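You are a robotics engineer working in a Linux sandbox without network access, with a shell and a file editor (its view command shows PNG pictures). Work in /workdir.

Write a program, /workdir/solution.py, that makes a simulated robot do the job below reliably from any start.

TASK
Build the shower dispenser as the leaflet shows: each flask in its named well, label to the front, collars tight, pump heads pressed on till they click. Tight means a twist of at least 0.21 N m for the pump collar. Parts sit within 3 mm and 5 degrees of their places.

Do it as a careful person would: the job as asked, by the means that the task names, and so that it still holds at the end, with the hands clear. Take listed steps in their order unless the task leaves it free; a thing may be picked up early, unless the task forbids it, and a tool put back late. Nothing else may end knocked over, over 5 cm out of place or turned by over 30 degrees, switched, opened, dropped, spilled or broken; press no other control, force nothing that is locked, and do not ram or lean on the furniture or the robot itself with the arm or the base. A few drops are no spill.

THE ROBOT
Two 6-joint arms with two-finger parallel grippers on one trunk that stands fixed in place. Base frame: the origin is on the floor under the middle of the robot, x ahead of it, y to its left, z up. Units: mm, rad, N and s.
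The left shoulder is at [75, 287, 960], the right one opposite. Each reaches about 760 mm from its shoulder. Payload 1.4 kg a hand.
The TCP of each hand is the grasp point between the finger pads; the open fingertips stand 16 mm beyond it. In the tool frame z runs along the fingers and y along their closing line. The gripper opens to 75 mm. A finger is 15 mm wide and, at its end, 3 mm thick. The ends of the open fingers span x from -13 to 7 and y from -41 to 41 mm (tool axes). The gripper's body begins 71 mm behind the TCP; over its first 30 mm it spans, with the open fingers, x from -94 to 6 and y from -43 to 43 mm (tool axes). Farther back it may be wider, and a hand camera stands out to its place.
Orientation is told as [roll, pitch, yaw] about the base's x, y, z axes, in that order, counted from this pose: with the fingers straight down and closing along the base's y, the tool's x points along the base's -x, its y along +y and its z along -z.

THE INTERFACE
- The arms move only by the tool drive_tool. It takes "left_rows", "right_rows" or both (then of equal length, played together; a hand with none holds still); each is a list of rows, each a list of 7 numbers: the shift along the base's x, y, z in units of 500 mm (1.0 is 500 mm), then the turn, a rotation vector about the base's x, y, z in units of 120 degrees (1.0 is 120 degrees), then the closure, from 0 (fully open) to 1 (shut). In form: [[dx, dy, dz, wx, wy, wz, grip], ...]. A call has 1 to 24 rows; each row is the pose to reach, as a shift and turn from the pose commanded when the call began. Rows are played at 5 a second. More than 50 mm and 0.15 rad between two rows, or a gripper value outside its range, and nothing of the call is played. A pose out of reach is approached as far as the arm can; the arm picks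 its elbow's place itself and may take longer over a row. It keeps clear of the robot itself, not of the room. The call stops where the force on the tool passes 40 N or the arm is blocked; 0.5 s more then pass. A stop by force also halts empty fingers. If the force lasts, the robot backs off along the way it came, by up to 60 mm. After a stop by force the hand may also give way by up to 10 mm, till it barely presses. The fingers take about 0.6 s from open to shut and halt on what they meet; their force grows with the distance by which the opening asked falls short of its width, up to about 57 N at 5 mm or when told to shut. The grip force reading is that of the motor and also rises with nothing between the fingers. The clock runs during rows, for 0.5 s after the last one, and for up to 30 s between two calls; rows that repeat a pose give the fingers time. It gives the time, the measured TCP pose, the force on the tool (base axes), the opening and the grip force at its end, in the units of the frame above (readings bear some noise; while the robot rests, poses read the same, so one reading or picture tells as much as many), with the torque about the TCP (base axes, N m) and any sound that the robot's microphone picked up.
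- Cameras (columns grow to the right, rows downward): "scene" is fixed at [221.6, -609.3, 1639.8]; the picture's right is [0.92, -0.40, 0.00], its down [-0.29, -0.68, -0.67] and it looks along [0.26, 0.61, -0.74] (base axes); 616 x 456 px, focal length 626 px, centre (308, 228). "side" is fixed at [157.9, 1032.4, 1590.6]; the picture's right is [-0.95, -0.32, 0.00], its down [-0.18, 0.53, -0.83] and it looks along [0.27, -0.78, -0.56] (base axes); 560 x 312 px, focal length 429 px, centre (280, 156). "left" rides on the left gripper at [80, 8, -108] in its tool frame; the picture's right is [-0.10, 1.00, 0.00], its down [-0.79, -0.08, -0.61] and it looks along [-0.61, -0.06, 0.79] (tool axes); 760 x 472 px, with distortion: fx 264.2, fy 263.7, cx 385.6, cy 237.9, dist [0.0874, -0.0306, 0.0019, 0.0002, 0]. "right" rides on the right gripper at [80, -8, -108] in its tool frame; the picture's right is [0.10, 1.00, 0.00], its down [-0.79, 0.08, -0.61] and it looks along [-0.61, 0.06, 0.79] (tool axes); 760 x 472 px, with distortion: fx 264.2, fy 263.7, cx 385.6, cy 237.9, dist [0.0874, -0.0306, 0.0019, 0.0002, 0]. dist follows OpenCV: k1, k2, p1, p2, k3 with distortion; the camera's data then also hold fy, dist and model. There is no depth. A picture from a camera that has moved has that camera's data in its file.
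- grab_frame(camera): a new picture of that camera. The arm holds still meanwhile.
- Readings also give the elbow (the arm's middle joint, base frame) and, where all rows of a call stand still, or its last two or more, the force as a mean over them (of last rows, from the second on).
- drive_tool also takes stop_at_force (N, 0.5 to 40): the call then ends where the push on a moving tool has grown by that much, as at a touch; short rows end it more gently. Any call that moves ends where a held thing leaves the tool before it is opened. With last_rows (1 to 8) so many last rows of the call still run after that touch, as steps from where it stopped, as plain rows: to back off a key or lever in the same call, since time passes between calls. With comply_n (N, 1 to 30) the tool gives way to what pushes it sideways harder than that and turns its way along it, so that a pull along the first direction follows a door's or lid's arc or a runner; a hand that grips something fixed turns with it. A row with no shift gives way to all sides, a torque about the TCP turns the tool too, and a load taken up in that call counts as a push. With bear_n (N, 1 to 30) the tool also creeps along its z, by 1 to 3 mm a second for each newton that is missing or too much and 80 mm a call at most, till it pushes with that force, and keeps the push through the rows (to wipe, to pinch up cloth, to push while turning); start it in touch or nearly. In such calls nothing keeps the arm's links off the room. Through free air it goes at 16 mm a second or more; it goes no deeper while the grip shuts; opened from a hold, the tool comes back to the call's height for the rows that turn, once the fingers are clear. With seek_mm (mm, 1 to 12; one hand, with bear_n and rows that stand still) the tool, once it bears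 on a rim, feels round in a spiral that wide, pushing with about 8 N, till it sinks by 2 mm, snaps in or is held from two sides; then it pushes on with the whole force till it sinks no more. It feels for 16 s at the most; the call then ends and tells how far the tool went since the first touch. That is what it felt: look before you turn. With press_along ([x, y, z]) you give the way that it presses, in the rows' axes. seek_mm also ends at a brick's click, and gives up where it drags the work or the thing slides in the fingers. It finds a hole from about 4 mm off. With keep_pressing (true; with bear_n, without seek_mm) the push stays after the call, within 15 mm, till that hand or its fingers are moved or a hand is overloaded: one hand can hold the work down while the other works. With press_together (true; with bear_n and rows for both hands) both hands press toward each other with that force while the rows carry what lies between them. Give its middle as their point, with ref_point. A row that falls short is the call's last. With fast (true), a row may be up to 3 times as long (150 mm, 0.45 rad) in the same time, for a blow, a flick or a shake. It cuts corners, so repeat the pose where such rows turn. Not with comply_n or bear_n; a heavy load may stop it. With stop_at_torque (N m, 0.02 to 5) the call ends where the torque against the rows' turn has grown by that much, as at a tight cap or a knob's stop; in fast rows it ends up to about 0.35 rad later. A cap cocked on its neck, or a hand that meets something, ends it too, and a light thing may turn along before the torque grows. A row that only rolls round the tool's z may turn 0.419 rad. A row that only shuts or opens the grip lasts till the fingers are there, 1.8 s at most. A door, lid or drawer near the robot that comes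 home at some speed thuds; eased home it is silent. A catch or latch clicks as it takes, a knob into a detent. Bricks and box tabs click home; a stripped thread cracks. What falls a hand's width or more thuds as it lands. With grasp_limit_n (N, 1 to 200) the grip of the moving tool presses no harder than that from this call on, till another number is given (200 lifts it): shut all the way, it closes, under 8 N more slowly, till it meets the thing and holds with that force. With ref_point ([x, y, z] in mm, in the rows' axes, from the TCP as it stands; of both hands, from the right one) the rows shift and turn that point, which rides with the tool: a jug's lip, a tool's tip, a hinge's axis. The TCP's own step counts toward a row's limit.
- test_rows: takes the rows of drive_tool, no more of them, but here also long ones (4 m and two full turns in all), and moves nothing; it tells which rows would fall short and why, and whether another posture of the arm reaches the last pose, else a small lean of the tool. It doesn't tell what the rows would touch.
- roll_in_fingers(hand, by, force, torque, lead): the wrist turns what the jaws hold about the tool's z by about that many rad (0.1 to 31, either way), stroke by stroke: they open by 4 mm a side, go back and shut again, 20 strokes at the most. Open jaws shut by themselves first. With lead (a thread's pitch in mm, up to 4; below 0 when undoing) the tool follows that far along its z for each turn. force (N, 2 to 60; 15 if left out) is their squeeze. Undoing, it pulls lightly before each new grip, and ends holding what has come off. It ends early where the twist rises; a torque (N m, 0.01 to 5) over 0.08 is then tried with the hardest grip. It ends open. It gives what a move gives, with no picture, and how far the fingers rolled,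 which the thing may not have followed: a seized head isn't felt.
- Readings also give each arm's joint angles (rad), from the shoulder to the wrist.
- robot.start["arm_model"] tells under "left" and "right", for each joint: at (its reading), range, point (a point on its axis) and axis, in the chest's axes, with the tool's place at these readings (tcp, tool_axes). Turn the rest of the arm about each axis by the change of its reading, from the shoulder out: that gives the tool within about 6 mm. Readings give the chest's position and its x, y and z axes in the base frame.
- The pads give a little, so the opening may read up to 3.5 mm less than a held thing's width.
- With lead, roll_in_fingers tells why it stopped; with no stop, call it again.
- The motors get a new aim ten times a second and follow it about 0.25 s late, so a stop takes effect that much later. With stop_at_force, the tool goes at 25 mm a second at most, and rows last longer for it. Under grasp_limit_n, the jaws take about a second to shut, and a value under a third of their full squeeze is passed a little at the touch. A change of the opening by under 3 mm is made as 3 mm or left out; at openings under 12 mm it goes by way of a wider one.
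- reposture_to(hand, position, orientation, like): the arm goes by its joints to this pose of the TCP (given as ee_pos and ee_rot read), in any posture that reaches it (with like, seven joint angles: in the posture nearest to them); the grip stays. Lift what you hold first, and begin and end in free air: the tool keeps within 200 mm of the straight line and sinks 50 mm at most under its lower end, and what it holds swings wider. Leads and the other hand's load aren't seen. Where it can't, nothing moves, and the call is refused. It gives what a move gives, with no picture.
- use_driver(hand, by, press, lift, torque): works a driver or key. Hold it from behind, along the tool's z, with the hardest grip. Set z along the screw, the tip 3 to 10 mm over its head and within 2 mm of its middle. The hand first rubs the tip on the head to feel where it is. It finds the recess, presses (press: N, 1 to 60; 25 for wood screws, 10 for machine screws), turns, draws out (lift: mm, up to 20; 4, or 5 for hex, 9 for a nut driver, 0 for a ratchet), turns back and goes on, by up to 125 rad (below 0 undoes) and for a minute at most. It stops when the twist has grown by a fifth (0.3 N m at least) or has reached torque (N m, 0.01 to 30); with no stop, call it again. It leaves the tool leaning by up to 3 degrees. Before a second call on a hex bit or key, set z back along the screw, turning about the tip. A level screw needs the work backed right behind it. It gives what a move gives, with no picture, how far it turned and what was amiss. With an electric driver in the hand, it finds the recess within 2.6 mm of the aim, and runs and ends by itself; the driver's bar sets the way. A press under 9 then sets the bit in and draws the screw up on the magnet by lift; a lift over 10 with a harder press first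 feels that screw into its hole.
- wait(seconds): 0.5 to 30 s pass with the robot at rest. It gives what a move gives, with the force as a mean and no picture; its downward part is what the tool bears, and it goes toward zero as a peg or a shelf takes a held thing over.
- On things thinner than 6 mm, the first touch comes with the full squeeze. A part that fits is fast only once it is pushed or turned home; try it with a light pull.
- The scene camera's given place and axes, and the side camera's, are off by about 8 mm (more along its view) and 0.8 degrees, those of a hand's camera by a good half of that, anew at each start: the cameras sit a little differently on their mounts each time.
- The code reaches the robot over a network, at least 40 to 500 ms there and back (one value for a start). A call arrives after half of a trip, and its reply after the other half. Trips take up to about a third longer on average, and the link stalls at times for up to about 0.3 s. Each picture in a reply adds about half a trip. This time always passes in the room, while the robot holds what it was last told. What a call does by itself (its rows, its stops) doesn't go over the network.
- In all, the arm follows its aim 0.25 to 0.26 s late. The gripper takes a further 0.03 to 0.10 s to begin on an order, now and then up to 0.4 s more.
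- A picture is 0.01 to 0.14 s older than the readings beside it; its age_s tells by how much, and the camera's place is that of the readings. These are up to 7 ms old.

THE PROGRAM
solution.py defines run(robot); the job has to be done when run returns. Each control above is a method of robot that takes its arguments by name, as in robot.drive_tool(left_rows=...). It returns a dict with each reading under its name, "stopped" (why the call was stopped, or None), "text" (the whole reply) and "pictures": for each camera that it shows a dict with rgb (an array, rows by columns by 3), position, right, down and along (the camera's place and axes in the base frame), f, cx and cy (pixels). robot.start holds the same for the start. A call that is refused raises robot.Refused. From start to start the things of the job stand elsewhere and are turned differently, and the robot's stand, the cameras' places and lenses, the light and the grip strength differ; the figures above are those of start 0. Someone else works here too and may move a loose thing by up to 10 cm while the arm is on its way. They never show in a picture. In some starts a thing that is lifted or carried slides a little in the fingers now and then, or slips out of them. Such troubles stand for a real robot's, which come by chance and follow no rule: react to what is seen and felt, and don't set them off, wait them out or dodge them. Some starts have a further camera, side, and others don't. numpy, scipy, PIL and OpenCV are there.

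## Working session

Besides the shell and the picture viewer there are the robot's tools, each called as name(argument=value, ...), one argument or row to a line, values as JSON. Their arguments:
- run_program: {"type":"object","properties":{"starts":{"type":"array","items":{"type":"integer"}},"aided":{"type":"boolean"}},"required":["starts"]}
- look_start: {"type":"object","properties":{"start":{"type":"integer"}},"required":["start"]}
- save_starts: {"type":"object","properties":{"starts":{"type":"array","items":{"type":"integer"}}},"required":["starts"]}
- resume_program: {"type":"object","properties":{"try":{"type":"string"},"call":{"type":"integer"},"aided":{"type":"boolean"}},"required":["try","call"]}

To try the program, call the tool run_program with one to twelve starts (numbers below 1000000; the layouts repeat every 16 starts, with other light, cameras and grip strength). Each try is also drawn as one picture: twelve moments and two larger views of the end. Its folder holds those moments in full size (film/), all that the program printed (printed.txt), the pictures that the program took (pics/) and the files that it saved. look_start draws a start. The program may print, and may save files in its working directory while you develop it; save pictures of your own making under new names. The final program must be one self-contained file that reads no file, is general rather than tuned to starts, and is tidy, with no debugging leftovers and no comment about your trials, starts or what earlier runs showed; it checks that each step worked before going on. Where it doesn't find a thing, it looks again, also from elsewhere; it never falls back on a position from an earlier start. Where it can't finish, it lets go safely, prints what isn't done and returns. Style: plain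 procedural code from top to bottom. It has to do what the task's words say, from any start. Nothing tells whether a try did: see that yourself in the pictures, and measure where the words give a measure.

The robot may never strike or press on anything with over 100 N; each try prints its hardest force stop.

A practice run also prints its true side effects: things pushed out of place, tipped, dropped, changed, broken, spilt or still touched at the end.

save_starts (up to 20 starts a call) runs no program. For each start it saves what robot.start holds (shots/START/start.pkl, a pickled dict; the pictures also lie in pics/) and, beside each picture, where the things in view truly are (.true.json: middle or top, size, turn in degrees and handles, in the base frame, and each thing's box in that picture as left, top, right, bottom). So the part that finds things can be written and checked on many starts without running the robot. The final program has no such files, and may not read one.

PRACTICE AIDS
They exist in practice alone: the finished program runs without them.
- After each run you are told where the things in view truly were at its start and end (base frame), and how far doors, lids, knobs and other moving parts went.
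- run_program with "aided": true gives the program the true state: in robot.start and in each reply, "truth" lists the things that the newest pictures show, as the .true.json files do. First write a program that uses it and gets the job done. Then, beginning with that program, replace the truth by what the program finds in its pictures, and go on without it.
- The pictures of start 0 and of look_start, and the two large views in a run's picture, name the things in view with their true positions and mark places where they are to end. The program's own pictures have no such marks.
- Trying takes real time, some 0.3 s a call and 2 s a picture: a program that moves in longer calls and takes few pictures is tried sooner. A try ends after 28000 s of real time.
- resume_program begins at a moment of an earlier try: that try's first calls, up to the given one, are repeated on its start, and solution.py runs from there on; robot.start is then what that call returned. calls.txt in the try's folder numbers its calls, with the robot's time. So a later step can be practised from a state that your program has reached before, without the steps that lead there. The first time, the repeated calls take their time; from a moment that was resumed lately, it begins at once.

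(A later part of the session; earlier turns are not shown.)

run_program(
  starts=[4,18,5,20,21,24,26,27,28,30,31,33],
  aided=true,
)

```text
start 4: the program ran to its end; ended at 869 s after 555 calls; force stops 0; side effects: none; picture: runs/014_start4/film.png
truly, at the start (base frame, mm): shampoo flask middle [477.0, 276.0, 811.0], turned -88.0 degrees; pump stem middle [474.0, -114.0, 818.0], turned -88.0 degrees; conditioner flask middle [570.0, 333.0, 811.0], turned -88.0 degrees; pump stem middle [542.0, -112.0, 818.0], turned -88.0 degrees; shower gel flask middle [474.0, 386.0, 811.0], turned -88.0 degrees; pump stem middle [610.0, -111.0, 818.0], turned -88.0 degrees; pump collar middle [476.0, -179.0, 763.0], turned -88.0 degrees; pump head middle [492.0, -270.0, 766.0], turned 16.0 degrees; pump collar middle [544.0, -177.0, 763.0], turned -88.0 degrees; pump head middle [549.0, -242.0, 766.0], turned -88.0 degrees; pump collar middle [612.0, -176.0, 763.0], turned -88.0 degrees; pump head middle [646.0, -238.0, 766.0], turned 167.0 degrees; dispenser holder middle [505.0, 77.0, 772.0], turned -88.0 degrees; dispenser kit board middle [547.0, 78.0, 766.0], turned -88.0 degrees
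truly, at the end (base frame, mm): shampoo flask middle [505.0, 156.0, 819.0], turned -89.0 degrees; pump stem middle [505.0, 157.0, 847.0], turned -64.0 degrees; conditioner flask middle [507.0, 76.0, 819.0], turned -89.0 degrees; pump stem middle [509.0, -3.0, 847.0], turned -71.0 degrees; shower gel flask middle [509.0, -4.0, 819.0], turned -89.0 degrees; pump stem middle [507.0, 75.0, 847.0], turned -63.0 degrees; pump collar middle [505.0, 156.0, 873.0], turned -81.0 degrees; pump head middle [497.0, -4.0, 912.0], turned -88.0 degrees; pump collar middle [507.0, 76.0, 873.0], turned -66.0 degrees; pump head middle [493.0, 156.0, 913.0], turned -88.0 degrees; pump collar middle [509.0, -4.0, 873.0], turned -79.0 degrees; pump head middle [496.0, 75.0, 912.0], turned -88.0 degrees; dispenser holder middle [505.0, 76.0, 772.0], turned -89.0 degrees; dispenser kit board middle [547.0, 78.0, 766.0], turned -88.0 degrees
The dispenser is built.

start 18: the program ran to its end; ended at 888 s after 614 calls; force stops 0; side effects: none; picture: runs/014_start18/film.png
truly, at the start (base frame, mm): shampoo flask middle [502.0, 291.0, 811.0], turned -95.0 degrees; pump stem middle [456.0, -97.0, 818.0], turned -95.0 degrees; conditioner flask middle [602.0, 338.0, 811.0], turned -95.0 degrees; pump stem middle [524.0, -102.0, 818.0], turned -95.0 degrees; shower gel flask middle [512.0, 400.0, 811.0], turned -95.0 degrees; pump stem middle [592.0, -108.0, 818.0], turned -95.0 degrees; pump collar middle [451.0, -161.0, 763.0], turned -95.0 degrees; pump head middle [449.0, -226.0, 766.0], turned -95.0 degrees; pump collar middle [519.0, -167.0, 763.0], turned -95.0 degrees; pump head middle [517.0, -232.0, 766.0], turned -95.0 degrees; pump collar middle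 [586.0, -173.0, 763.0], turned -95.0 degrees; pump head middle [584.0, -238.0, 766.0], turned -95.0 degrees; dispenser holder middle [508.0, 90.0, 772.0], turned -95.0 degrees; dispenser kit board middle [550.0, 86.0, 766.0], turned -95.0 degrees
truly, at the end (base frame, mm): shampoo flask middle [518.0, 169.0, 819.0], turned -96.0 degrees; pump stem middle [518.0, 170.0, 847.0], turned -80.0 degrees; conditioner flask middle [511.0, 90.0, 819.0], turned -95.0 degrees; pump stem middle [511.0, 90.0, 847.0], turned -73.0 degrees; shower gel flask middle [504.0, 10.0, 819.0], turned -97.0 degrees; pump stem middle [504.0, 11.0, 847.0], turned -81.0 degrees; pump collar middle [504.0, 10.0, 873.0], turned -121.0 degrees; pump head middle [516.0, 8.0, 912.0], turned 79.0 degrees; pump collar middle [511.0, 90.0, 873.0], turned -72.0 degrees; pump head middle [500.0, 91.0, 912.0], turned -93.0 degrees; pump collar middle [518.0, 169.0, 873.0], turned -131.0 degrees; pump head middle [507.0, 171.0, 912.0], turned -95.0 degrees; dispenser holder middle [509.0, 90.0, 772.0], turned -95.0 degrees; dispenser kit board middle [550.0, 86.0, 766.0], turned -95.0 degrees
The dispenser is built.

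start 5: the program ran to its end; ended at 746 s after 497 calls; force stops 0; side effects: none; picture: runs/014_start5/film.png
truly, at the start (base frame, mm): shampoo flask middle [504.0, 269.0, 811.0], turned -81.0 degrees; pump stem middle [465.0, -118.0, 818.0], turned -96.0 degrees; conditioner flask middle [622.0, 312.0, 811.0], turned -96.0 degrees; pump stem middle [533.0, -125.0, 818.0], turned -96.0 degrees; shower gel flask middle [534.0, 378.0, 811.0], turned -96.0 degrees; pump stem middle [600.0, -133.0, 818.0], turned -96.0 degrees; pump collar middle [458.0, -182.0, 763.0], turned -96.0 degrees; pump head middle [454.0, -247.0, 766.0], turned -96.0 degrees; pump collar middle [525.0, -190.0, 763.0], turned -96.0 degrees; pump head middle [521.0, -255.0, 766.0], turned -96.0 degrees; pump collar middle [593.0, -197.0, 763.0], turned -96.0 degrees; pump head middle [589.0, -262.0, 766.0], turned -96.0 degrees; dispenser holder middle [522.0, 67.0, 772.0], turned -96.0 degrees; dispenser kit board middle [564.0, 62.0, 766.0], turned -96.0 degrees
truly, at the end (base frame, mm): shampoo flask middle [533.0, 147.0, 819.0], turned -96.0 degrees; pump stem middle [533.0, 147.0, 847.0], turned -79.0 degrees; conditioner flask middle [523.0, 67.0, 819.0], turned -97.0 degrees; pump stem middle [523.0, 67.0, 847.0], turned -83.0 degrees; shower gel flask middle [515.0, -12.0, 819.0], turned -98.0 degrees; pump stem middle [514.0, -12.0, 847.0], turned -84.0 degrees; pump collar middle [523.0, 67.0, 873.0], turned -74.0 degrees; pump head middle [522.0, 148.0, 912.0], turned -96.0 degrees; pump collar middle [533.0, 147.0, 873.0], turned -57.0 degrees; pump head middle [503.0, -11.0, 912.0], turned -97.0 degrees; pump collar middle [515.0, -12.0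, 873.0], turned -89.0 degrees; pump head middle [511.0, 68.0, 912.0], turned -96.0 degrees; dispenser holder middle [522.0, 67.0, 772.0], turned -96.0 degrees
The dispenser is built.

start 20: the program ran to its end; ended at 1698 s after 793 calls; force stops 0; side effects: none; picture: runs/014_start20/film.png
truly, at the start (base frame, mm): shampoo flask middle [477.0, 276.0, 811.0], turned -88.0 degrees; pump stem middle [474.0, -114.0, 818.0], turned -88.0 degrees; conditioner flask middle [570.0, 334.0, 811.0], turned -88.0 degrees; pump stem middle [542.0, -112.0, 818.0], turned -88.0 degrees; shower gel flask middle [474.0, 386.0, 811.0], turned -88.0 degrees; pump stem middle [610.0, -110.0, 818.0], turned -88.0 degrees; pump collar middle [476.0, -179.0, 763.0], turned -88.0 degrees; pump head middle [492.0, -270.0, 766.0], turned 16.0 degrees; pump collar middle [544.0, -177.0, 763.0], turned -88.0 degrees; pump head middle [549.0, -242.0, 766.0], turned -88.0 degrees; pump collar middle [612.0, -175.0, 763.0], turned -88.0 degrees; pump head middle [646.0, -238.0, 766.0], turned 167.0 degrees; dispenser holder middle [505.0, 77.0, 772.0], turned -88.0 degrees; dispenser kit board middle [547.0, 78.0, 766.0], turned -88.0 degrees
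truly, at the end (base frame, mm): shampoo flask middle [505.0, 157.0, 819.0], turned -90.0 degrees; pump stem middle [506.0, 157.0, 847.0], turned -56.0 degrees; conditioner flask middle [507.0, 77.0, 819.0], turned -91.0 degrees; pump stem middle [510.0, -3.0, 847.0], turned -75.0 degrees; shower gel flask middle [509.0, -3.0, 819.0], turned -91.0 degrees; pump stem middle [508.0, 76.0, 847.0], turned -56.0 degrees; pump collar middle [505.0, 157.0, 873.0], turned -80.0 degrees; pump head middle [515.0, 153.0, 917.0], turned 68.0 degrees; pump collar middle [507.0, 77.0, 873.0], turned -64.0 degrees; pump head middle [549.0, -242.0, 766.0], turned -88.0 degrees; pump collar middle [509.0, -3.0, 873.0], turned -80.0 degrees; pump head middle [646.0, -238.0, 766.0], turned 167.0 degrees; dispenser holder middle [505.0, 77.0, 772.0], turned -89.0 degrees; dispenser kit board middle [547.0, 78.0, 766.0], turned -88.0 degrees
Stopped, as a head is nowhere to be seen. Not done: fit the shampoo head; fit the conditioner head; fit the shower gel head; press the shampoo head home; press the conditioner head home; press the shower gel head home.

start 21: the program ran to its end; ended at 876 s after 613 calls; force stops 0; side effects: none; picture: runs/014_start21/film.png
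truly, at the start (base frame, mm): shampoo flask middle [504.0, 269.0, 811.0], turned -81.0 degrees; pump stem middle [465.0, -118.0, 818.0], turned -96.0 degrees; conditioner flask middle [622.0, 312.0, 811.0], turned -96.0 degrees; pump stem middle [532.0, -125.0, 818.0], turned -96.0 degrees; shower gel flask middle [534.0, 378.0, 811.0], turned -96.0 degrees; pump stem middle [600.0, -133.0, 818.0], turned -96.0 degrees; pump collar middle [458.0, -182.0, 763.0], turned -96.0 degrees; pump head middle [454.0, -247.0, 766.0], turned -96.0 degrees; pump collar middle [525.0, -190.0, 763.0], turned -96.0 degrees; pump head middle [521.0, -255.0, 766.0], turned -96.0 degrees; pump collar middle [593.0, -198.0, 763.0], turned -96.0 degrees; pump head middle [589.0, -263.0, 766.0], turned -96.0 degrees; dispenser holder middle [522.0, 67.0, 772.0], turned -96.0 degrees; dispenser kit board middle [564.0, 62.0, 766.0], turned -96.0 degrees
truly, at the end (base frame, mm): shampoo flask middle [533.0, 146.0, 819.0], turned -97.0 degrees; pump stem middle [533.0, 145.0, 847.0], turned -75.0 degrees; conditioner flask middle [524.0, 67.0, 819.0], turned -97.0 degrees; pump stem middle [524.0, 66.0, 847.0], turned -78.0 degrees; shower gel flask middle [514.0, -13.0, 819.0], turned -98.0 degrees; pump stem middle [515.0, -12.0, 847.0], turned -85.0 degrees; pump collar middle [523.0, 67.0, 873.0], turned -77.0 degrees; pump head middle [521.0, 146.0, 912.0], turned -95.0 degrees; pump collar middle [533.0, 146.0, 873.0], turned -75.0 degrees; pump head middle [512.0, 67.0, 912.0], turned -97.0 degrees; pump collar middle [514.0, -13.0, 873.0], turned -80.0 degrees; pump head middle [504.0, -11.0, 912.0], turned -97.0 degrees; dispenser holder middle [522.0, 67.0, 772.0],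 turned -97.0 degrees
The dispenser is built.

start 24: the program ran to its end; ended at 199 s after 119 calls; force stops 0; side effects: none; picture: runs/014_start24/film.png
truly, at the start (base frame, mm): shampoo flask middle [466.0, 220.0, 811.0], turned -88.0 degrees; pump stem middle [464.0, -170.0, 818.0], turned -88.0 degrees; conditioner flask middle [560.0, 277.0, 811.0], turned -88.0 degrees; pump stem middle [532.0, -168.0, 818.0], turned -88.0 degrees; shower gel flask middle [444.0, 313.0, 811.0], turned -143.0 degrees; pump stem middle [600.0, -167.0, 818.0], turned -88.0 degrees; pump collar middle [483.0, -234.0, 763.0], turned -116.0 degrees; pump head middle [471.0, -300.0, 766.0], turned -88.0 degrees; pump collar middle [534.0, -233.0, 763.0], turned -88.0 degrees; pump head middle [539.0, -298.0, 766.0], turned -88.0 degrees; pump collar middle [593.0, -216.0, 763.0], turned -160.0 degrees; pump head middle [607.0, -296.0, 766.0], turned -88.0 degrees; dispenser holder middle [495.0, 21.0, 772.0], turned -88.0 degrees; dispenser kit board middle [537.0, 22.0, 766.0], turned -88.0 degrees
truly, at the end (base frame, mm): shampoo flask middle [495.0, 101.0, 819.0], turned -88.0 degrees; pump stem middle [464.0, -170.0, 818.0], turned -88.0 degrees; conditioner flask middle [497.0, 21.0, 819.0], turned -89.0 degrees; pump stem middle [532.0, -168.0, 818.0], turned -88.0 degrees; shower gel flask middle [328.0, 269.0, 764.0], turned -49.0 degrees; pump stem middle [600.0, -167.0, 818.0], turned -88.0 degrees; pump collar middle [483.0, -234.0, 763.0], turned -116.0 degrees; pump head middle [471.0, -300.0, 766.0], turned -88.0 degrees; pump collar middle [534.0, -233.0, 763.0], turned -88.0 degrees; pump head middle [539.0, -298.0, 766.0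], turned -88.0 degrees; pump collar middle [593.0, -216.0, 763.0], turned -160.0 degrees; pump head middle [607.0, -296.0, 766.0], turned -88.0 degrees; dispenser holder middle [495.0, 21.0, 772.0], turned -88.0 degrees
Stopped, as no flask can be gripped so that it goes in. Not done: fit the shower gel flask; fit the shampoo stem; fit the conditioner stem; fit the shower gel stem; fit the shampoo collar; fit the conditioner collar; fit the shower gel collar; tighten the shampoo collar; tighten the conditioner collar; tighten the shower gel collar; fit the shampoo head; fit the conditioner head; fit the shower gel head; press the shampoo head home; press the conditioner head home; press the shower gel head home.

start 26: the program ran to its end; ended at 1667 s after 746 calls; force stops 0; side effects: none; picture: runs/014_start26/film.png
truly, at the start (base frame, mm): shampoo flask middle [472.0, 254.0, 811.0], turned -88.0 degrees; pump stem middle [474.0, -136.0, 818.0], turned -88.0 degrees; conditioner flask middle [565.0, 312.0, 811.0], turned -88.0 degrees; pump stem middle [542.0, -134.0, 818.0], turned -88.0 degrees; shower gel flask middle [474.0, 380.0, 811.0], turned 67.0 degrees; pump stem middle [610.0, -131.0, 818.0], turned -88.0 degrees; pump collar middle [476.0, -201.0, 763.0], turned -88.0 degrees; pump head middle [482.0, -266.0, 766.0], turned -88.0 degrees; pump collar middle [533.0, -190.0, 763.0], turned -68.0 degrees; pump head middle [550.0, -264.0, 766.0], turned -88.0 degrees; pump collar middle [629.0, -199.0, 763.0], turned -95.0 degrees; pump head middle [618.0, -261.0, 766.0], turned -88.0 degrees; dispenser holder middle [503.0, 55.0, 772.0], turned -88.0 degrees; dispenser kit board middle [545.0, 56.0, 766.0], turned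 -88.0 degrees
truly, at the end (base frame, mm): shampoo flask middle [502.0, 134.0, 819.0], turned -89.0 degrees; pump stem middle [502.0, 134.0, 847.0], turned -58.0 degrees; conditioner flask middle [504.0, 54.0, 819.0], turned -89.0 degrees; pump stem middle [507.0, -25.0, 847.0], turned -76.0 degrees; shower gel flask middle [507.0, -26.0, 819.0], turned -90.0 degrees; pump stem middle [505.0, 54.0, 847.0], turned -74.0 degrees; pump collar middle [502.0, 134.0, 873.0], turned -54.0 degrees; pump head middle [490.0, 134.0, 911.0], turned -90.0 degrees; pump collar middle [504.0, 54.0, 873.0], turned -90.0 degrees; pump head middle [493.0, 53.0, 912.0], turned -88.0 degrees; pump collar middle [507.0, -26.0, 873.0], turned -88.0 degrees; pump head middle [496.0, -25.0, 912.0], turned -89.0 degrees; dispenser holder middle [503.0, 55.0, 772.0], turned -88.0 degrees; dispenser kit board middle [545.0, 56.0, 766.0], turned -88.0 degrees
The dispenser is built.

start 27: the program ran to its end; ended at 802 s after 546 calls; force stops 0; side effects: none; picture: runs/014_start27/film.png
truly, at the start (base frame, mm): shampoo flask middle [509.0, 276.0, 811.0], turned -96.0 degrees; pump stem middle [458.0, -111.0, 818.0], turned -96.0 degrees; conditioner flask middle [609.0, 322.0, 811.0], turned -96.0 degrees; pump stem middle [526.0, -117.0, 818.0], turned -96.0 degrees; shower gel flask middle [520.0, 386.0, 811.0], turned -96.0 degrees; pump stem middle [593.0, -124.0, 818.0], turned -96.0 degrees; pump collar middle [452.0, -175.0, 763.0], turned -96.0 degrees; pump head middle [449.0, -240.0, 766.0], turned -96.0 degrees; pump collar middle [519.0, -182.0, 763.0], turned -96.0 degrees; pump head middle [514.0, -256.0, 766.0], turned -163.0 degrees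; pump collar middle [579.0, -173.0, 763.0], turned -133.0 degrees; pump head middle [584.0, -254.0, 766.0], turned -96.0 degrees; dispenser holder middle [512.0, 75.0, 772.0], turned -96.0 degrees; dispenser kit board middle [554.0, 71.0, 766.0], turned -96.0 degrees
truly, at the end (base frame, mm): shampoo flask middle [523.0, 154.0, 819.0], turned -96.0 degrees; pump stem middle [524.0, 154.0, 847.0], turned -83.0 degrees; conditioner flask middle [515.0, 74.0, 819.0], turned -96.0 degrees; pump stem middle [515.0, 75.0, 847.0], turned -79.0 degrees; shower gel flask middle [506.0, -5.0, 819.0], turned -97.0 degrees; pump stem middle [507.0, -6.0, 847.0], turned -87.0 degrees; pump collar middle [515.0, 74.0, 873.0], turned -88.0 degrees; pump head middle [512.0, 155.0, 912.0], turned -95.0 degrees; pump collar middle [523.0, 154.0, 873.0], turned -73.0 degrees; pump head middle [495.0, -4.0, 912.0], turned -96.0 degrees; pump collar middle [506.0, -5.0, 873.0], turned -156.0 degrees; pump head middle [504.0, 76.0, 911.0], turned -97.0 degrees; dispenser holder middle [512.0, 75.0, 772.0], turned -96.0 degrees; dispenser kit board middle [554.0, 71.0, 766.0], turned -96.0 degrees
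The dispenser is built.

start 28: the program ran to its end; ended at 815 s after 506 calls; force stops 0; side effects: none; picture: runs/014_start28/film.png
truly, at the start (base frame, mm): shampoo flask middle [468.0, 253.0, 811.0], turned -87.0 degrees; pump stem middle [476.0, -137.0, 818.0], turned -87.0 degrees; conditioner flask middle [560.0, 313.0, 811.0], turned -87.0 degrees; pump stem middle [544.0, -133.0, 818.0], turned -87.0 degrees; shower gel flask middle [462.0, 363.0, 811.0], turned -87.0 degrees; pump stem middle [612.0, -130.0, 818.0], turned -87.0 degrees; pump collar middle [480.0, -202.0, 763.0], turned -87.0 degrees; pump head middle [494.0, -266.0, 766.0], turned 22.0 degrees; pump collar middle [548.0, -198.0, 763.0], turned -87.0 degrees; pump head middle [554.0, -263.0, 766.0], turned -87.0 degrees; pump collar middle [615.0, -195.0, 763.0], turned -87.0 degrees; pump head middle [622.0, -259.0, 766.0], turned -87.0 degrees; dispenser holder middle [502.0, 55.0, 772.0], turned -87.0 degrees; dispenser kit board middle [544.0, 57.0, 766.0], turned -87.0 degrees
truly, at the end (base frame, mm): shampoo flask middle [499.0, 134.0, 819.0], turned -88.0 degrees; pump stem middle [500.0, 134.0, 847.0], turned -56.0 degrees; conditioner flask middle [504.0, 54.0, 819.0], turned -89.0 degrees; pump stem middle [504.0, 55.0, 847.0], turned -75.0 degrees; shower gel flask middle [508.0, -26.0, 819.0], turned -87.0 degrees; pump stem middle [508.0, -27.0, 847.0], turned -75.0 degrees; pump collar middle [504.0, 54.0, 873.0], turned -140.0 degrees; pump head middle [496.0, -27.0, 912.0], turned -88.0 degrees; pump collar middle [499.0, 134.0, 873.0], turned -78.0 degrees; pump head middle [488.0, 133.0, 912.0], turned -86.0 degrees; pump collar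 middle [508.0, -26.0, 873.0], turned -81.0 degrees; pump head middle [492.0, 54.0, 912.0], turned -87.0 degrees; dispenser holder middle [502.0, 54.0, 772.0], turned -87.0 degrees
The dispenser is built.

start 30: the program ran to its end; ended at 856 s after 570 calls; force stops 0; side effects: none; picture: runs/014_start30/film.png
truly, at the start (base frame, mm): shampoo flask middle [496.0, 231.0, 811.0], turned 168.0 degrees; pump stem middle [456.0, -151.0, 818.0], turned -97.0 degrees; conditioner flask middle [633.0, 263.0, 811.0], turned 138.0 degrees; pump stem middle [523.0, -159.0, 818.0], turned -97.0 degrees; shower gel flask middle [521.0, 351.0, 811.0], turned -166.0 degrees; pump stem middle [591.0, -167.0, 818.0], turned -97.0 degrees; pump collar middle [466.0, -228.0, 763.0], turned 95.0 degrees; pump head middle [444.0, -280.0, 766.0], turned -97.0 degrees; pump collar middle [516.0, -223.0, 763.0], turned -97.0 degrees; pump head middle [511.0, -288.0, 766.0], turned -97.0 degrees; pump collar middle [583.0, -231.0, 763.0], turned -97.0 degrees; pump head middle [579.0, -296.0, 766.0], turned -97.0 degrees; dispenser holder middle [514.0, 34.0, 772.0], turned -97.0 degrees; dispenser kit board middle [556.0, 29.0, 766.0], turned -97.0 degrees
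truly, at the end (base frame, mm): shampoo flask middle [525.0, 113.0, 819.0], turned -98.0 degrees; pump stem middle [526.0, 113.0, 847.0], turned -83.0 degrees; conditioner flask middle [516.0, 33.0, 819.0], turned -99.0 degrees; pump stem middle [507.0, -46.0, 847.0], turned -103.0 degrees; shower gel flask middle [506.0, -46.0, 819.0], turned -99.0 degrees; pump stem middle [516.0, 34.0, 847.0], turned -67.0 degrees; pump collar middle [506.0, -46.0, 873.0], turned 58.0 degrees; pump head middle [514.0, 114.0, 912.0], turned -97.0 degrees; pump collar middle [525.0, 113.0, 873.0], turned -73.0 degrees; pump head middle [504.0, 35.0, 912.0], turned -97.0 degrees; pump collar middle [516.0, 33.0, 873.0], turned -76.0 degrees; pump head middle [495.0, -45.0, 912.0], turned -97.0 degrees; dispenser holder middle [514.0, 34.0, 772.0], turned -97.0 degrees
The dispenser is built.

start 31: the program ran to its end; ended at 1042 s after 728 calls; force stops 0; side effects: none; picture: runs/014_start31/film.png
truly, at the start (base frame, mm): shampoo flask middle [442.0, 286.0, 811.0], turned -85.0 degrees; pump stem middle [465.0, -104.0, 818.0], turned -85.0 degrees; conditioner flask middle [531.0, 349.0, 811.0], turned -85.0 degrees; pump stem middle [533.0, -97.0, 818.0], turned -85.0 degrees; shower gel flask middle [444.0, 388.0, 811.0], turned -108.0 degrees; pump stem middle [601.0, -91.0, 818.0], turned -85.0 degrees; pump collar middle [471.0, -168.0, 763.0], turned -85.0 degrees; pump head middle [481.0, -233.0, 766.0], turned -85.0 degrees; pump collar middle [539.0, -162.0, 763.0], turned -85.0 degrees; pump head middle [548.0, -226.0, 766.0], turned -85.0 degrees; pump collar middle [622.0, -168.0, 763.0], turned -50.0 degrees; pump head middle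 [616.0, -220.0, 766.0], turned -85.0 degrees; dispenser holder middle [483.0, 89.0, 772.0], turned -85.0 degrees; dispenser kit board middle [525.0, 93.0, 766.0], turned -85.0 degrees
truly, at the end (base frame, mm): shampoo flask middle [479.0, 169.0, 819.0], turned -85.0 degrees; pump stem middle [479.0, 170.0, 847.0], turned -64.0 degrees; conditioner flask middle [485.0, 89.0, 819.0], turned -85.0 degrees; pump stem middle [494.0, 10.0, 847.0], turned -66.0 degrees; shower gel flask middle [494.0, 10.0, 819.0], turned -85.0 degrees; pump stem middle [486.0, 89.0, 847.0], turned -56.0 degrees; pump collar middle [479.0, 169.0, 873.0], turned -60.0 degrees; pump head middle [474.0, 88.0, 912.0], turned -84.0 degrees; pump collar middle [485.0, 89.0, 873.0], turned -60.0 degrees; pump head middle [482.0, 9.0, 911.0], turned -85.0 degrees; pump collar middle [494.0, 10.0, 873.0], turned -30.0 degrees; pump head middle [467.0, 168.0, 912.0], turned -85.0 degrees; dispenser holder middle [484.0, 89.0, 772.0], turned -85.0 degrees; dispenser kit board middle [525.0, 93.0, 766.0], turned -85.0 degrees
The dispenser is built.

start 33: the program ran to its end; ended at 855 s after 605 calls; force stops 0; side effects: none; picture: runs/014_start33/film.png
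truly, at the start (base frame, mm): shampoo flask middle [487.0, 262.0, 811.0], turned -67.0 degrees; pump stem middle [479.0, -120.0, 818.0], turned -92.0 degrees; conditioner flask middle [619.0, 324.0, 811.0], turned -115.0 degrees; pump stem middle [547.0, -122.0, 818.0], turned -92.0 degrees; shower gel flask middle [508.0, 380.0, 811.0], turned -92.0 degrees; pump stem middle [615.0, -124.0, 818.0], turned -92.0 degrees; pump collar middle [477.0, -185.0, 763.0], turned -92.0 degrees; pump head middle [478.0, -250.0, 766.0], turned -92.0 degrees; pump collar middle [545.0, -187.0, 763.0], turned -92.0 degrees; pump head middle [546.0, -252.0, 766.0], turned -92.0 degrees; pump collar middle [593.0, -188.0, 763.0], turned -15.0 degrees; pump head middle [614.0, -254.0, 766.0], turned -92.0 degrees; dispenser holder middle [521.0, 69.0, 772.0], turned -92.0 degrees; dispenser kit board middle [563.0, 68.0, 766.0], turned -92.0 degrees
truly, at the end (base frame, mm): shampoo flask middle [525.0, 149.0, 819.0], turned -94.0 degrees; pump stem middle [526.0, 148.0, 847.0], turned -67.0 degrees; conditioner flask middle [522.0, 68.0, 819.0], turned -93.0 degrees; pump stem middle [522.0, 69.0, 847.0], turned -61.0 degrees; shower gel flask middle [518.0, -11.0, 819.0], turned -94.0 degrees; pump stem middle [518.0, -11.0, 847.0], turned -76.0 degrees; pump collar middle [522.0, 68.0, 873.0], turned -69.0 degrees; pump head middle [514.0, 149.0, 911.0], turned -93.0 degrees; pump collar middle [525.0, 149.0, 873.0], turned -70.0 degrees; pump head middle [511.0, 69.0, 912.0], turned -90.0 degrees; pump collar middle [518.0, -11.0, 873.0], turned -10.0 degrees; pump head middle [507.0, -11.0, 912.0], turned -92.0 degrees; dispenser holder middle [520.0, 69.0, 772.0],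 turned -92.0 degrees; dispenser kit board middle [563.0, 68.0, 766.0], turned -92.0 degrees
The dispenser is built.
```

```bash
cd /workdir/runs; for s in 4 18 5 20 21 24 26 27 28 30 31 33; do echo "== $s"; grep -E "TROUBLE|LOST|TURN" 014_start$s/log.txt | cut -c1-230; done; cat ../dev/seg ../dev/lg
```

```text
== 4
[476|1667s] TURN right head 1 -104.6 0.0 to [ -50. -460.  -12.] -90.0 0.0
== 18
[166|364s] TROUBLE the right hand stopped short (stopped in row 7 (right hand): the held thing left the tool; the commanded pose is now the measured one)
[167|365s] LOST collar [([-76.0, -255.6, 11.0], -6.0, 0), ([-8.8, -254.7, 11.0], 0.0, 0), ([59.4, -254.8, 11.0], 0.0, 0)]
[185|407s] TROUBLE the collar is no longer at its place
[566|1819s] TURN right head 1 179.93 0.01 to [ -55. -265.    0.] -30.0 0.0
== 5
== 20
[495|1945s] TROUBLE the shampoo head does not sit right
[539|2101s] TROUBLE the head is no longer at its place
[605|2323s] TROUBLE a head is nowhere to be seen
[670|2541s] TROUBLE a head is nowhere to be seen
[727|2739s] TROUBLE a head is nowhere to be seen
[790|2988s] TROUBLE a head is nowhere to be seen
== 21
[219|510s] TROUBLE the collar does not go in
== 24
[22|100s] TROUBLE the left hand stopped short (stopped in row 4 (left hand): the held thing left the tool; the commanded pose is now the measured one)
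[23|101s] LOST flask [([-64.0, 200.4, 59.0], 0.0, 0), ([31.9, 254.0, 59.0], 0.0, 0), ([-200.3, 254.1, 12.0], 39.0, 90)]
[64|205s] TROUBLE the left hand stopped short (out of reach)
[93|261s] TURN left flask 1 -49.41 89.97 to [-60. 250.   0.] 30.0 0.0
[94|269s] TROUBLE the left hand stopped short (out of reach)
[100|279s] TROUBLE no flask can be gripped so that it goes in
[104|285s] TROUBLE no flask can be gripped so that it goes in
[108|290s] TROUBLE no flask can be gripped so that it goes in
[112|296s] TROUBLE no flask can be gripped so that it goes in
[116|303s] TROUBLE no flask can be gripped so that it goes in
== 26
[71|217s] TURN left flask 1 154.26 0.07 to [-60. 250.   0.] 60.0 0.0
[207|1074s] TROUBLE a stem is nowhere to be seen
[361|1569s] TROUBLE the right hand stopped short (stopped in row 7 (right hand): the held thing left the tool; the commanded pose is now the measured one)
[362|1570s] LOST collar [([-73.9, -254.6, 11.0], 5.0, 0), ([-20.6, -245.4, 11.0], 20.0, 0), ([75.0, -257.8, 11.0], -7.0, 0)]
== 27
== 28
== 30
[59|178s] TURN left flask 1 -125.38 0.06 to [-60. 250.   0.] -30.0 0.0
== 31
[215|547s] TROUBLE the collar does not go in
[270|743s] TROUBLE the collar does not go in
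[401|1146s] TROUBLE the collar does not go in
== 33
[240|522s] TROUBLE the collar does not go in
#!/bin/bash
# seg RUN_START from to [grep -v pattern]
awk -F'[][|]' -v a=$2 -v b=$3 '$2>=a && $2<=b' /workdir/runs/$1/log.txt | grep -vE "${4:- cal | ink }" | /workdir/dev/lg
#!/bin/bash
sed -E "s/ +/ /g; s/\[ /[/g; s/ \]/]/g; s/, /,/g; s/\.0([] ,)])/\1/g; s/([0-9])\.([] ,])/\1\2/g; s/\|[0-9]+s\]/]/; s/,?'stopped in row[^']*'//; s/'stops so far: [0-9]+',?//; s/ \[\]//; s/; the commanded pose is now the measured one//g; s/ \((left|right) hand\)//g; s/the torque grew by the amount asked/TORQUE/; s/the held thing left the tool/LEFT-TOOL/; s/stopped in row /@/; s/np.float64//g; s/ az / /; s/ ln / /; s/ at / /"
```

```bash
cd /workdir/runs && for s in 18 20 26; do echo "== $s"; grep -E "STOCK|search" 014_start$s/log.txt | head -12 | sed "s/np.float64//g; s/, ''//g; s/\.0,/,/g"| cut -c1-330; done
```

```text
== 18
[4|31s] search flask [(30, 255, 59, 0, 0, 0.58), (-65, 200, 59, 0, 0, 0.55), (-65, 310, 59, 1, 0, 0.52), (-10, 202, 59, 16, 0, 0.27), (-84, 372, 47, -8, 0, 0.23)]
[4|31s] STOCK [('conditioner', 30, 255, 0, array([ 0.29, -0.03,  0.  ,  0.  ])), ('shampoo', -65, 200, 0, array([ 0.52, -0.03,  0.  ,  0.  ])), ('shower gel', -65, 310, 1, array([ 0.58, -0.03,  0.  ,  0.  ]))]
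[8|55s] search head [(74, -320, 15, 0, 0, 0.6), (5, -320, 15, 0, 0, 0.51), (74, -320, 15, 0, 0, 0.51), (-63, -320, 15, 180, 0, 0.42), (88, -247, 15, 58, 0, 0.23)]
[8|59s] search collar [(59, -255, 11, 0, 0, 0.55), (-10, -255, 11, 0, 0, 0.52), (-78, -255, 11, 0, 0, 0.41), (72, -322, 11, 0, 0, 0.26), (64, -192, 11, 0, 0, 0.25)]
[8|59s] STOCK [('stem', -78, -190, 0), ('stem', -10, -190, 0), ('stem', 59, -190, 0), ('head', 74, -320, 0), ('head', 5, -320, 0), ('head', -63, -320, 180), ('collar', 59, -255, 0), ('collar', -10, -255, 0), ('collar', -78, -255, 0)]
[178|389s] search collar [(-77, -256, 11, 0, 0, 0.53), (-77, -256, 11, 0, 180, 0.45), (74, -319, 16, -145, 90, 0.37), (-63, -317, 16, -120, 90, 0.34), (-63, -317, 16, 60, 90, 0.34)]
[182|399s] search collar [(-78, -256, 11, 0, 0, 0.36), (-78, -256, 11, 0, 180, 0.28), (-81, -255, 16, -16, 90, 0.23), (-66, -257, 16, -179, 90, 0.23), (-79, -260, 16, 69, 90, 0.21)]
[195|425s] search collar [(-50, -270, 11, 0, 0, 0.49), (-50, -270, 11, 0, 180, 0.41), (3, -321, 16, -137, 90, 0.35), (73, -324, 16, -60, 90, 0.35), (-63, -317, 16, -118, 90, 0.34)]
[199|437s] search collar [(-50, -271, 11, 0, 0, 0.39), (-50, -271, 11, 0, 180, 0.29), (-53, -275, 16, -123, 90, 0.24), (-53, -275, 16, 57, 90, 0.24), (-39, -272, 16, -2, 90, 0.23)]
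== 20
[4|35s] search flask [(30, 255, 59, -1, 0, 0.57), (-66, 200, 59, 0, 0, 0.54), (-66, 310, 59, 1, 0, 0.53), (-104, 149, 59, 19, 0, 0.25), (-2, 200, 59, 32, 0, 0.25)]
[4|35s] STOCK [('conditioner', 30, 255, -1, array([0.25, 0.  , 0.  , 0.01])), ('shampoo', -65, 200, 0, array([ 0.45,  0.  ,  0.  , -0.02])), ('shower gel', -66, 310, 1, array([ 0.49,  0.  ,  0.  , -0.01]))]
[8|62s] search head [(6, -321, 14, 0, 0, 0.57), (89, -331, 14, -104, 0, 0.49), (89, -331, 14, -104, 0, 0.47), (89, -331, 14, -103, 0, 0.45), (-66, -335, 15, 104, 0, 0.33)]
[8|65s] search collar [(-78, -256, 11, 0, 0, 0.42), (-9, -256, 11, 0, 0, 0.41), (59, -255, 11, 0, 0, 0.31), (98, -350, -1, 0, 0, 0.25), (69, -224, 11, 0, 0, 0.22)]
[8|65s] STOCK [('stem', -78, -190, 0), ('stem', 58, -190, 0), ('head', 6, -321, 0), ('head', 89, -331, -104), ('collar', -78, -256, 0), ('collar', -9, -256, 0)]
[12|81s] search head [(89, -332, 14, -103, 0, 0.49), (88, -331, 14, -104, 0, 0.47), (89, -331, 14, -103, 0, 0.42), (-67, -335, 14, -29, 0, 0.39), (35, -228, 15, -28, 0, 0.25)]
[12|82s] search collar [(90, -335, 11, 0, 0, 0.38), (92, -334, 11, 0, 0, 0.36), (60, -255, 11, 0, 0, 0.27), (-149, -125, -1, 0, 0, 0.26), (-131, -225, -1, 0, 0, 0.25)]
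[12|82s] STOCK [('stem', -79, -190, 0), ('stem', 59, -190, 0), ('stem', -10, -190, 0), ('head', 6, -321, -1), ('head', 88, -331, -104), ('head', -67, -335, -29), ('collar', -78, -256, 0), ('collar', -10, -257, 0)]
[16|96s] search collar [(-78, -162, 11, 0, 0, 0.34), (59, -255, 11, 0, 0, 0.3), (99, -318, 11, 0, 0, 0.29), (99, -351, -1, 0, 0, 0.26), (-61, -378, -1, 0, 0, 0.25)]
[16|96s] STOCK [('stem', -79, -190, 0), ('stem', 58, -189, 0), ('stem', -11, -190, 0), ('head', 5, -320, 0), ('head', 88, -330, -105), ('head', -67, -335, -29), ('collar', -79, -255, 0), ('collar', -10, -255, 0)]
[161|424s] search collar [(5, -27, 16, 30, 90, 0.33), (-79, 97, 56, -15, 90, 0.32), (88, -174, 16, 22, 90, 0.32), (6, -26, 16, -145, 90, 0.31), (-54, 134, 16, -71, 90, 0.31)]
[163|434s] search collar []
== 26
[4|20s] search flask [(30, 255, 59, -1, 0, 0.58), (-65, 200, 59, -1, 0, 0.53), (-58, 326, 59, 65, 0, 0.5), (-58, 326, 59, 65, 0, 0.41), (-58, 326, 59, 64, 0, 0.36)]
[4|20s] STOCK [('conditioner', 30, 255, -1, array([0.28, 0.  , 0.  , 0.  ])), ('shampoo', -65, 200, -1, array([ 0.51,  0.  ,  0.  , -0.01])), ('shower gel', -58, 326, 155, array([ 0.  ,  0.  , -0.16, -0.08]))]
[8|30s] STOCK [('conditioner', 30, 254, 0, array([ 0.46,  0.  ,  0.  , -0.08])), ('shampoo', -66, 199, 0, array([ 0.56,  0.  ,  0.  , -0.14])), ('shower gel', -58, 326, 155, array([ 0.  ,  0.  , -0.4 , -0.08]))]
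[12|39s] STOCK [('conditioner', 30, 255, 0, array([ 0.46, -0.03,  0.  , -0.08])), ('shampoo', -66, 200, 0, array([ 0.9 , -0.01,  0.  , -0.15])), ('shower gel', -58, 326, 154, array([ 0.  ,  0.  , -0.4 , -0.24]))]
[16|61s] search head [(6, -321, 15, 0, 0, 0.4), (-63, -321, 15, -179, 0, 0.33), (74, -321, 14, 0, 0, 0.32), (75, -321, 14, 1, 0, 0.28), (54, -119, 15, -119, 0, 0.27)]
[16|62s] search collar [(-20, -247, 11, 0, 0, 0.41), (-78, -256, 11, 0, 0, 0.37), (57, -171, 11, 0, 0, 0.37), (57, -171, 11, 0, 0, 0.31), (81, -323, 11, 0, 0, 0.26)]
[16|62s] STOCK [('stem', -79, -190, 0), ('stem', -10, -190, 0), ('head', 6, -321, 0), ('collar', -20, -247, 0), ('collar', -78, -256, 0)]
[20|90s] search head [(-63, -321, 14, 0, 0, 0.56), (75, -322, 14, -1, 0, 0.32), (75, -322, 14, -1, 0, 0.31), (-161, -145, 2, -178, 0, 0.27), (-161, -140, 3, 15, 0, 0.26)]
[20|94s] search collar [(82, -209, 11, 0, 0, 0.31), (69, -216, 11, 0, 0, 0.3), (-37, -207, 11, 0, 0, 0.28), (57, -171, 11, 0, 0, 0.26), (81, -323, 11, 0, 0, 0.26)]
[20|94s] STOCK [('stem', -79, -190, 0), ('stem', -10, -190, 0), ('head', 6, -321, -1), ('head', -63, -321, 0), ('collar', -20, -247, 0), ('collar', -78, -256, 0)]
[24|112s] search head [(74, -319, 14, 0, 0, 0.32), (63, -174, 15, -39, 0, 0.3), (74, -319, 14, 0, 0, 0.27), (-115, -206, 2, -92, 0, 0.25), (-108, -146, 14, -170, 0, 0.23)]
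[24|114s] search collar [(57, -171, 11, 0, 0, 0.35), (-79, -162, 11, 0, 0, 0.34), (69, -208, 11, 0, 0, 0.28), (82, -116, 11, 0, 0, 0.25), (76, -257, 11, 0, 0, 0.24)]
```

```bash
cd /workdir/dev && ./seg 014_start24 8 30 | cut -c1-260; echo; ./seg 014_start18 160 167 | cut -c1-220;  ./seg 014_start26 357 362 | cut -c1-220
```

```text
[8] fit#0 flask [7,8,9] dx [0.1 -0.5 0 0 -0 0.5] -> [30.2 254.5 0 -0 -0 -0.3] 0.67
[8] fit#1 flask [7,8,9] dx [-0.1 -0.1 0 0 -0 0.7] -> [-65.5 200.4 0 -0.1 -0 0.3] 0.65
[8] fit#2 flask [7,8,9] dx [0.1 -0.3 -0 0 -0 0.1] -> [-85.2 294.2 0 -0 -0 -54.3] 0.53
[8] STOCK [('conditioner',30,255,0,array([0.42,0 ,0 ,-0.08])),('shampoo',-66,200,0,array([0.5 ,0 ,0 ,-0.01])),('shower gel',-85,294,-54,array([0.62,-0.16,0 ,0]))]
[8] CHECKPOINT find the parts on the right call 8
[8] watch right [-10 -275 30] 10 42 300 0
[9] r 5 [-112.6 -286.9 174.2] 9.9 28.1 lag [-0.8 -1.2 1.3 -0.2] F [2.8,0.2,0.1] Tz -0.01 w 74.9 0 
[12] fit#3 rack [10,11,12] dx [-0.3 -0 0 0 -0 0] -> [-9.8 -190 0 -0 -0 0] 0.73
[12] fit#4 stem [10,11,12] dx [-0.5 -0.4 -0 0 -0 0] -> [-78.6 -190.4 2 -0 -0 0] 0.55
[12] fit#5 stem [10,11,12] dx [-0.4 -0.1 0 -0 -0 0] -> [-10.2 -190.1 2 -0 0 0] 0.49
[12] fit#6 stem [10,11,12] dx [-0.3 -0 0 -0 -0 -0] -> [58.2 -190 2 -0 0 0] 0.54
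[12] search head [(74,-321,15,0,0,0.6),(74,-320,14,0,0,0.52),(6,-320,14,0,0,0.51),(-63,-321,14,0,0,0.49),(21,-247,15,-161,0,0.25)]
[12] search collar [(51,-239,11,0,0,0.54),(-10,-255,11,0,0,0.5),(-61,-254,11,0,0,0.4),(71,-319,11,0,0,0.31),(59,-174,11,0,0,0.27)]
[12] STOCK [('stem',-79,-190,0,''),('stem',-10,-190,0,''),('stem',58,-190,0,''),('head',74,-321,0,''),('head',6,-320,0,''),('head',-63,-321,0,''),('collar',51,-239,0,''),('collar',-10,-255,0,''),('collar',-61,-254,0,'')]
[12] CHECKPOINT fit the shampoo flask call 12
[12] grip left shower gel flask 36.32
[12] TAKE shower gel left -54 45
[13] l 3 [-113.4 334.5 126.9] -54.2 44.6 lag [-0.1 1.7 0.8 0.2] F [-1.2,-0.6,1] Tz -0.02 w 74.9 0 
[14] l 1 [-113.4 334.2 126.5] -54.2 44.9 lag [-0.1 1.4 0.3 0.3] F [0.7,0.2,0.2] Tz 0.01 w 66.9 0 
[15] fit#7 flask [13] dx [2 -0.4 0 0 -0 -0.4] -> [-84.4 292.4 0 -0.1 -0 -54.6] 0.53
[16] l 6 [-87.4 294.9 82.8] -54.8 45.5 lag [-0.5 0.4 0.7 0] F [-0.5,0.2,0.4] Tz -0.05 w 66.9 0 
[17] fit#8 flask [14] dx [0 0.2 -0 -0 0 0.1] -> [-84.2 292.5 0 -0.1 -0 -54.5] 0.47
[18] l 1 [-84.1 291.1 75.7] -54.9 44.8 lag [-1.2 0.1 -0.2 -0.4] F [-0.7,-0.1,-0.3] Tz -0.02 w 66.9 0 
[19] l 1 [-83.6 291.5 76.2] -54.7 44.7 lag [-0.7 0.5 0.3 -0.1] F [-2.3,-1.3,0.7] Tz 0.03 w 48.3 30 
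[20] l 7 [-84.6 291.7 123.9] -54.7 44.6 lag [-0.6 0.2 -1.8 -0] F [0.2,-1.1,-0.3] Tz -0.01 w 48.3 30 
[20] watch right [-40 -80 60] 79.82 15 300 0
[21] r 11 [-74.5 -231 141.5] 79.9 55.1 lag [0.7 -0.1 0.5 -0.2] F [-1.8,1.1,0.9] Tz -0.02 w 74.9 0 
[22] l 19 [-83.5 291.2 213.4] -54.7 44.7 lag [-54.3 373.6 74.1 -55] F [0,-0.1,-1.8] Tz 0 w 30.1 0 @4: LEFT-TOOL
[22] TROUBLE the left hand stopped short (@4: LEFT-TOOL)
[22] CHECKPOINT fit the shampoo flask call 22
[23] LOST flask [([-64,200.4,59],0,0),([31.9,254,59],0,0),([-200.3,254.1,12],39,90)]
[24] l 1 [-83.2 291.4 213.6] -54.7 44.7 lag [-0 0 -0 -0] F [-0.7,-0.5,-0.4] Tz -0.01 w 0 4 
[25] l 1 [-83.2 291.3 213.6] -54.7 44.7 lag [-0 -0.1 -0 -0.1] F [0.3,-0.3,-0.1] Tz 0.02 w 15 0 
[25] watch left [-20 250 60] 0 42 330 0
[26] l 9 [-145 241.9 222.9] -0 28.1 lag [-0.4 0.1 0.6 -0.1] F [-1.4,-0.1,-0.9] Tz -0.02 w 15 0 
[27] l 1 [-144.9 241.5 222.9] -0.2 28 lag [-0.3 -0.3 0.6 -0.3] F [-0.1,0.1,-0.7] Tz 0.01 w 74.9 0 
[30] fit#9 flask [15,16,17] dx [-0.1 0.4 0 0 -0 -0.5] -> [30.1 254.9 0.1 -0.1 -0 -0.8] 0.64
[30] fit#10 flask [15,16,17] dx [0.1 -0.1 0 0 -0 -0.7] -> [-65.4 200.3 0.1 -0.1 -0.1 -0.4] 0.61
[30] watch left [-83.71 292.42 20] -0.13 52 320 0

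[160] fit#34 collar [52] dx [-0.7 -0.5 -0 -0 0 0] -> [-79.1 -255.8 0 0 -0 0] 0.52
[161] r 4 [-93.5 -262.2 22.2] 30.2 54.7 lag [-2.3 1 -1.1 -0.2] F [-1.5,-1.2,1.7] Tz -0.02 w 50.8 0 
[162] r 1 [-89.2 -262.3 24.1] 30.1 55.2 lag [-1 1.1 -0.7 -0] F [-0.1,0.1,0.5] Tz 0.02 w 50.8 0 
[163] fit#35 collar [53] dx [0.5 0.1 -0 0 -0 0] -> [-78.5 -255.8 -0 -0 -0 0] 0.36
[164] r 1 [-84 -259.5 19.5] 30.1 55.1 lag [-0.8 0.6 -0.3 0.1] F [-0.5,-1,1.5] Tz 0 w 50.8 0 
[165] r 1 [-84 -259.4 19] 29.8 55 lag [-0.9 0.7 -0.8 -0.2] F [0.6,0.9,-0.3] Tz -0.02 w 33 27 
[166] r 7 [-84.3 -258.6 69] 29.9 55 lag [-0.2 0.8 -0 0.1] F [0.1,0.5,-0.2] Tz 0.01 w 18.5 0 @7: LEFT-TOOL
[166] TROUBLE the right hand stopped short (@7: LEFT-TOOL)
[166] CHECKPOINT fit the shampoo collar call 166
[167] LOST collar [([-76,-255.6,11],-6,0),([-8.8,-254.7,11],0,0),([59.4,-254.8,11],0,0)]
[357] r 1 [-84.1 -257 19.3] 14.9 49.9 lag [0.3 -0.1 -0.1 -0.1] F [-1.3,-0.8,1.6] Tz 0 w 51 0 
[358] r 1 [-84.2 -257 19.4] 14.9 50 lag [0.2 -0.1 0 -0] F [-0.8,0.2,-0.9] Tz 0 w 33.4 26 
[359] r 7 [-84.7 -256.6 68.2] 15 49.9 lag [-0.5 0.4 -1.2 0.1] F [0.2,-0.9,-1.8] Tz 0.02 w 33.4 26 
[359] watch left [-41 79.75 163] -49.78 15 260 36
[360] l 6 [-74.6 231.9 233.4] -13.4 55 lag [1.1 -0.7 -0.9 0.2] F [1.9,0.4,0.6] Tz 0.01 w 75 0 
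[361] r 17 [-78.5 -212.5 207.1] 19.1 50 lag [-22.8 -290.9 16.1 -26.1] F [-2.6,-1.2,-0.3] Tz -0.04 w 14.7 0 @7: LEFT-TOOL ['heard: thud']
[361] TROUBLE the right hand stopped short (@7: LEFT-TOOL)
[361] CHECKPOINT fit the shampoo collar call 361
[362] LOST collar [([-73.9,-254.6,11],5,0),([-20.6,-245.4,11],20,0),([75,-257.8,11],-7,0)]
```

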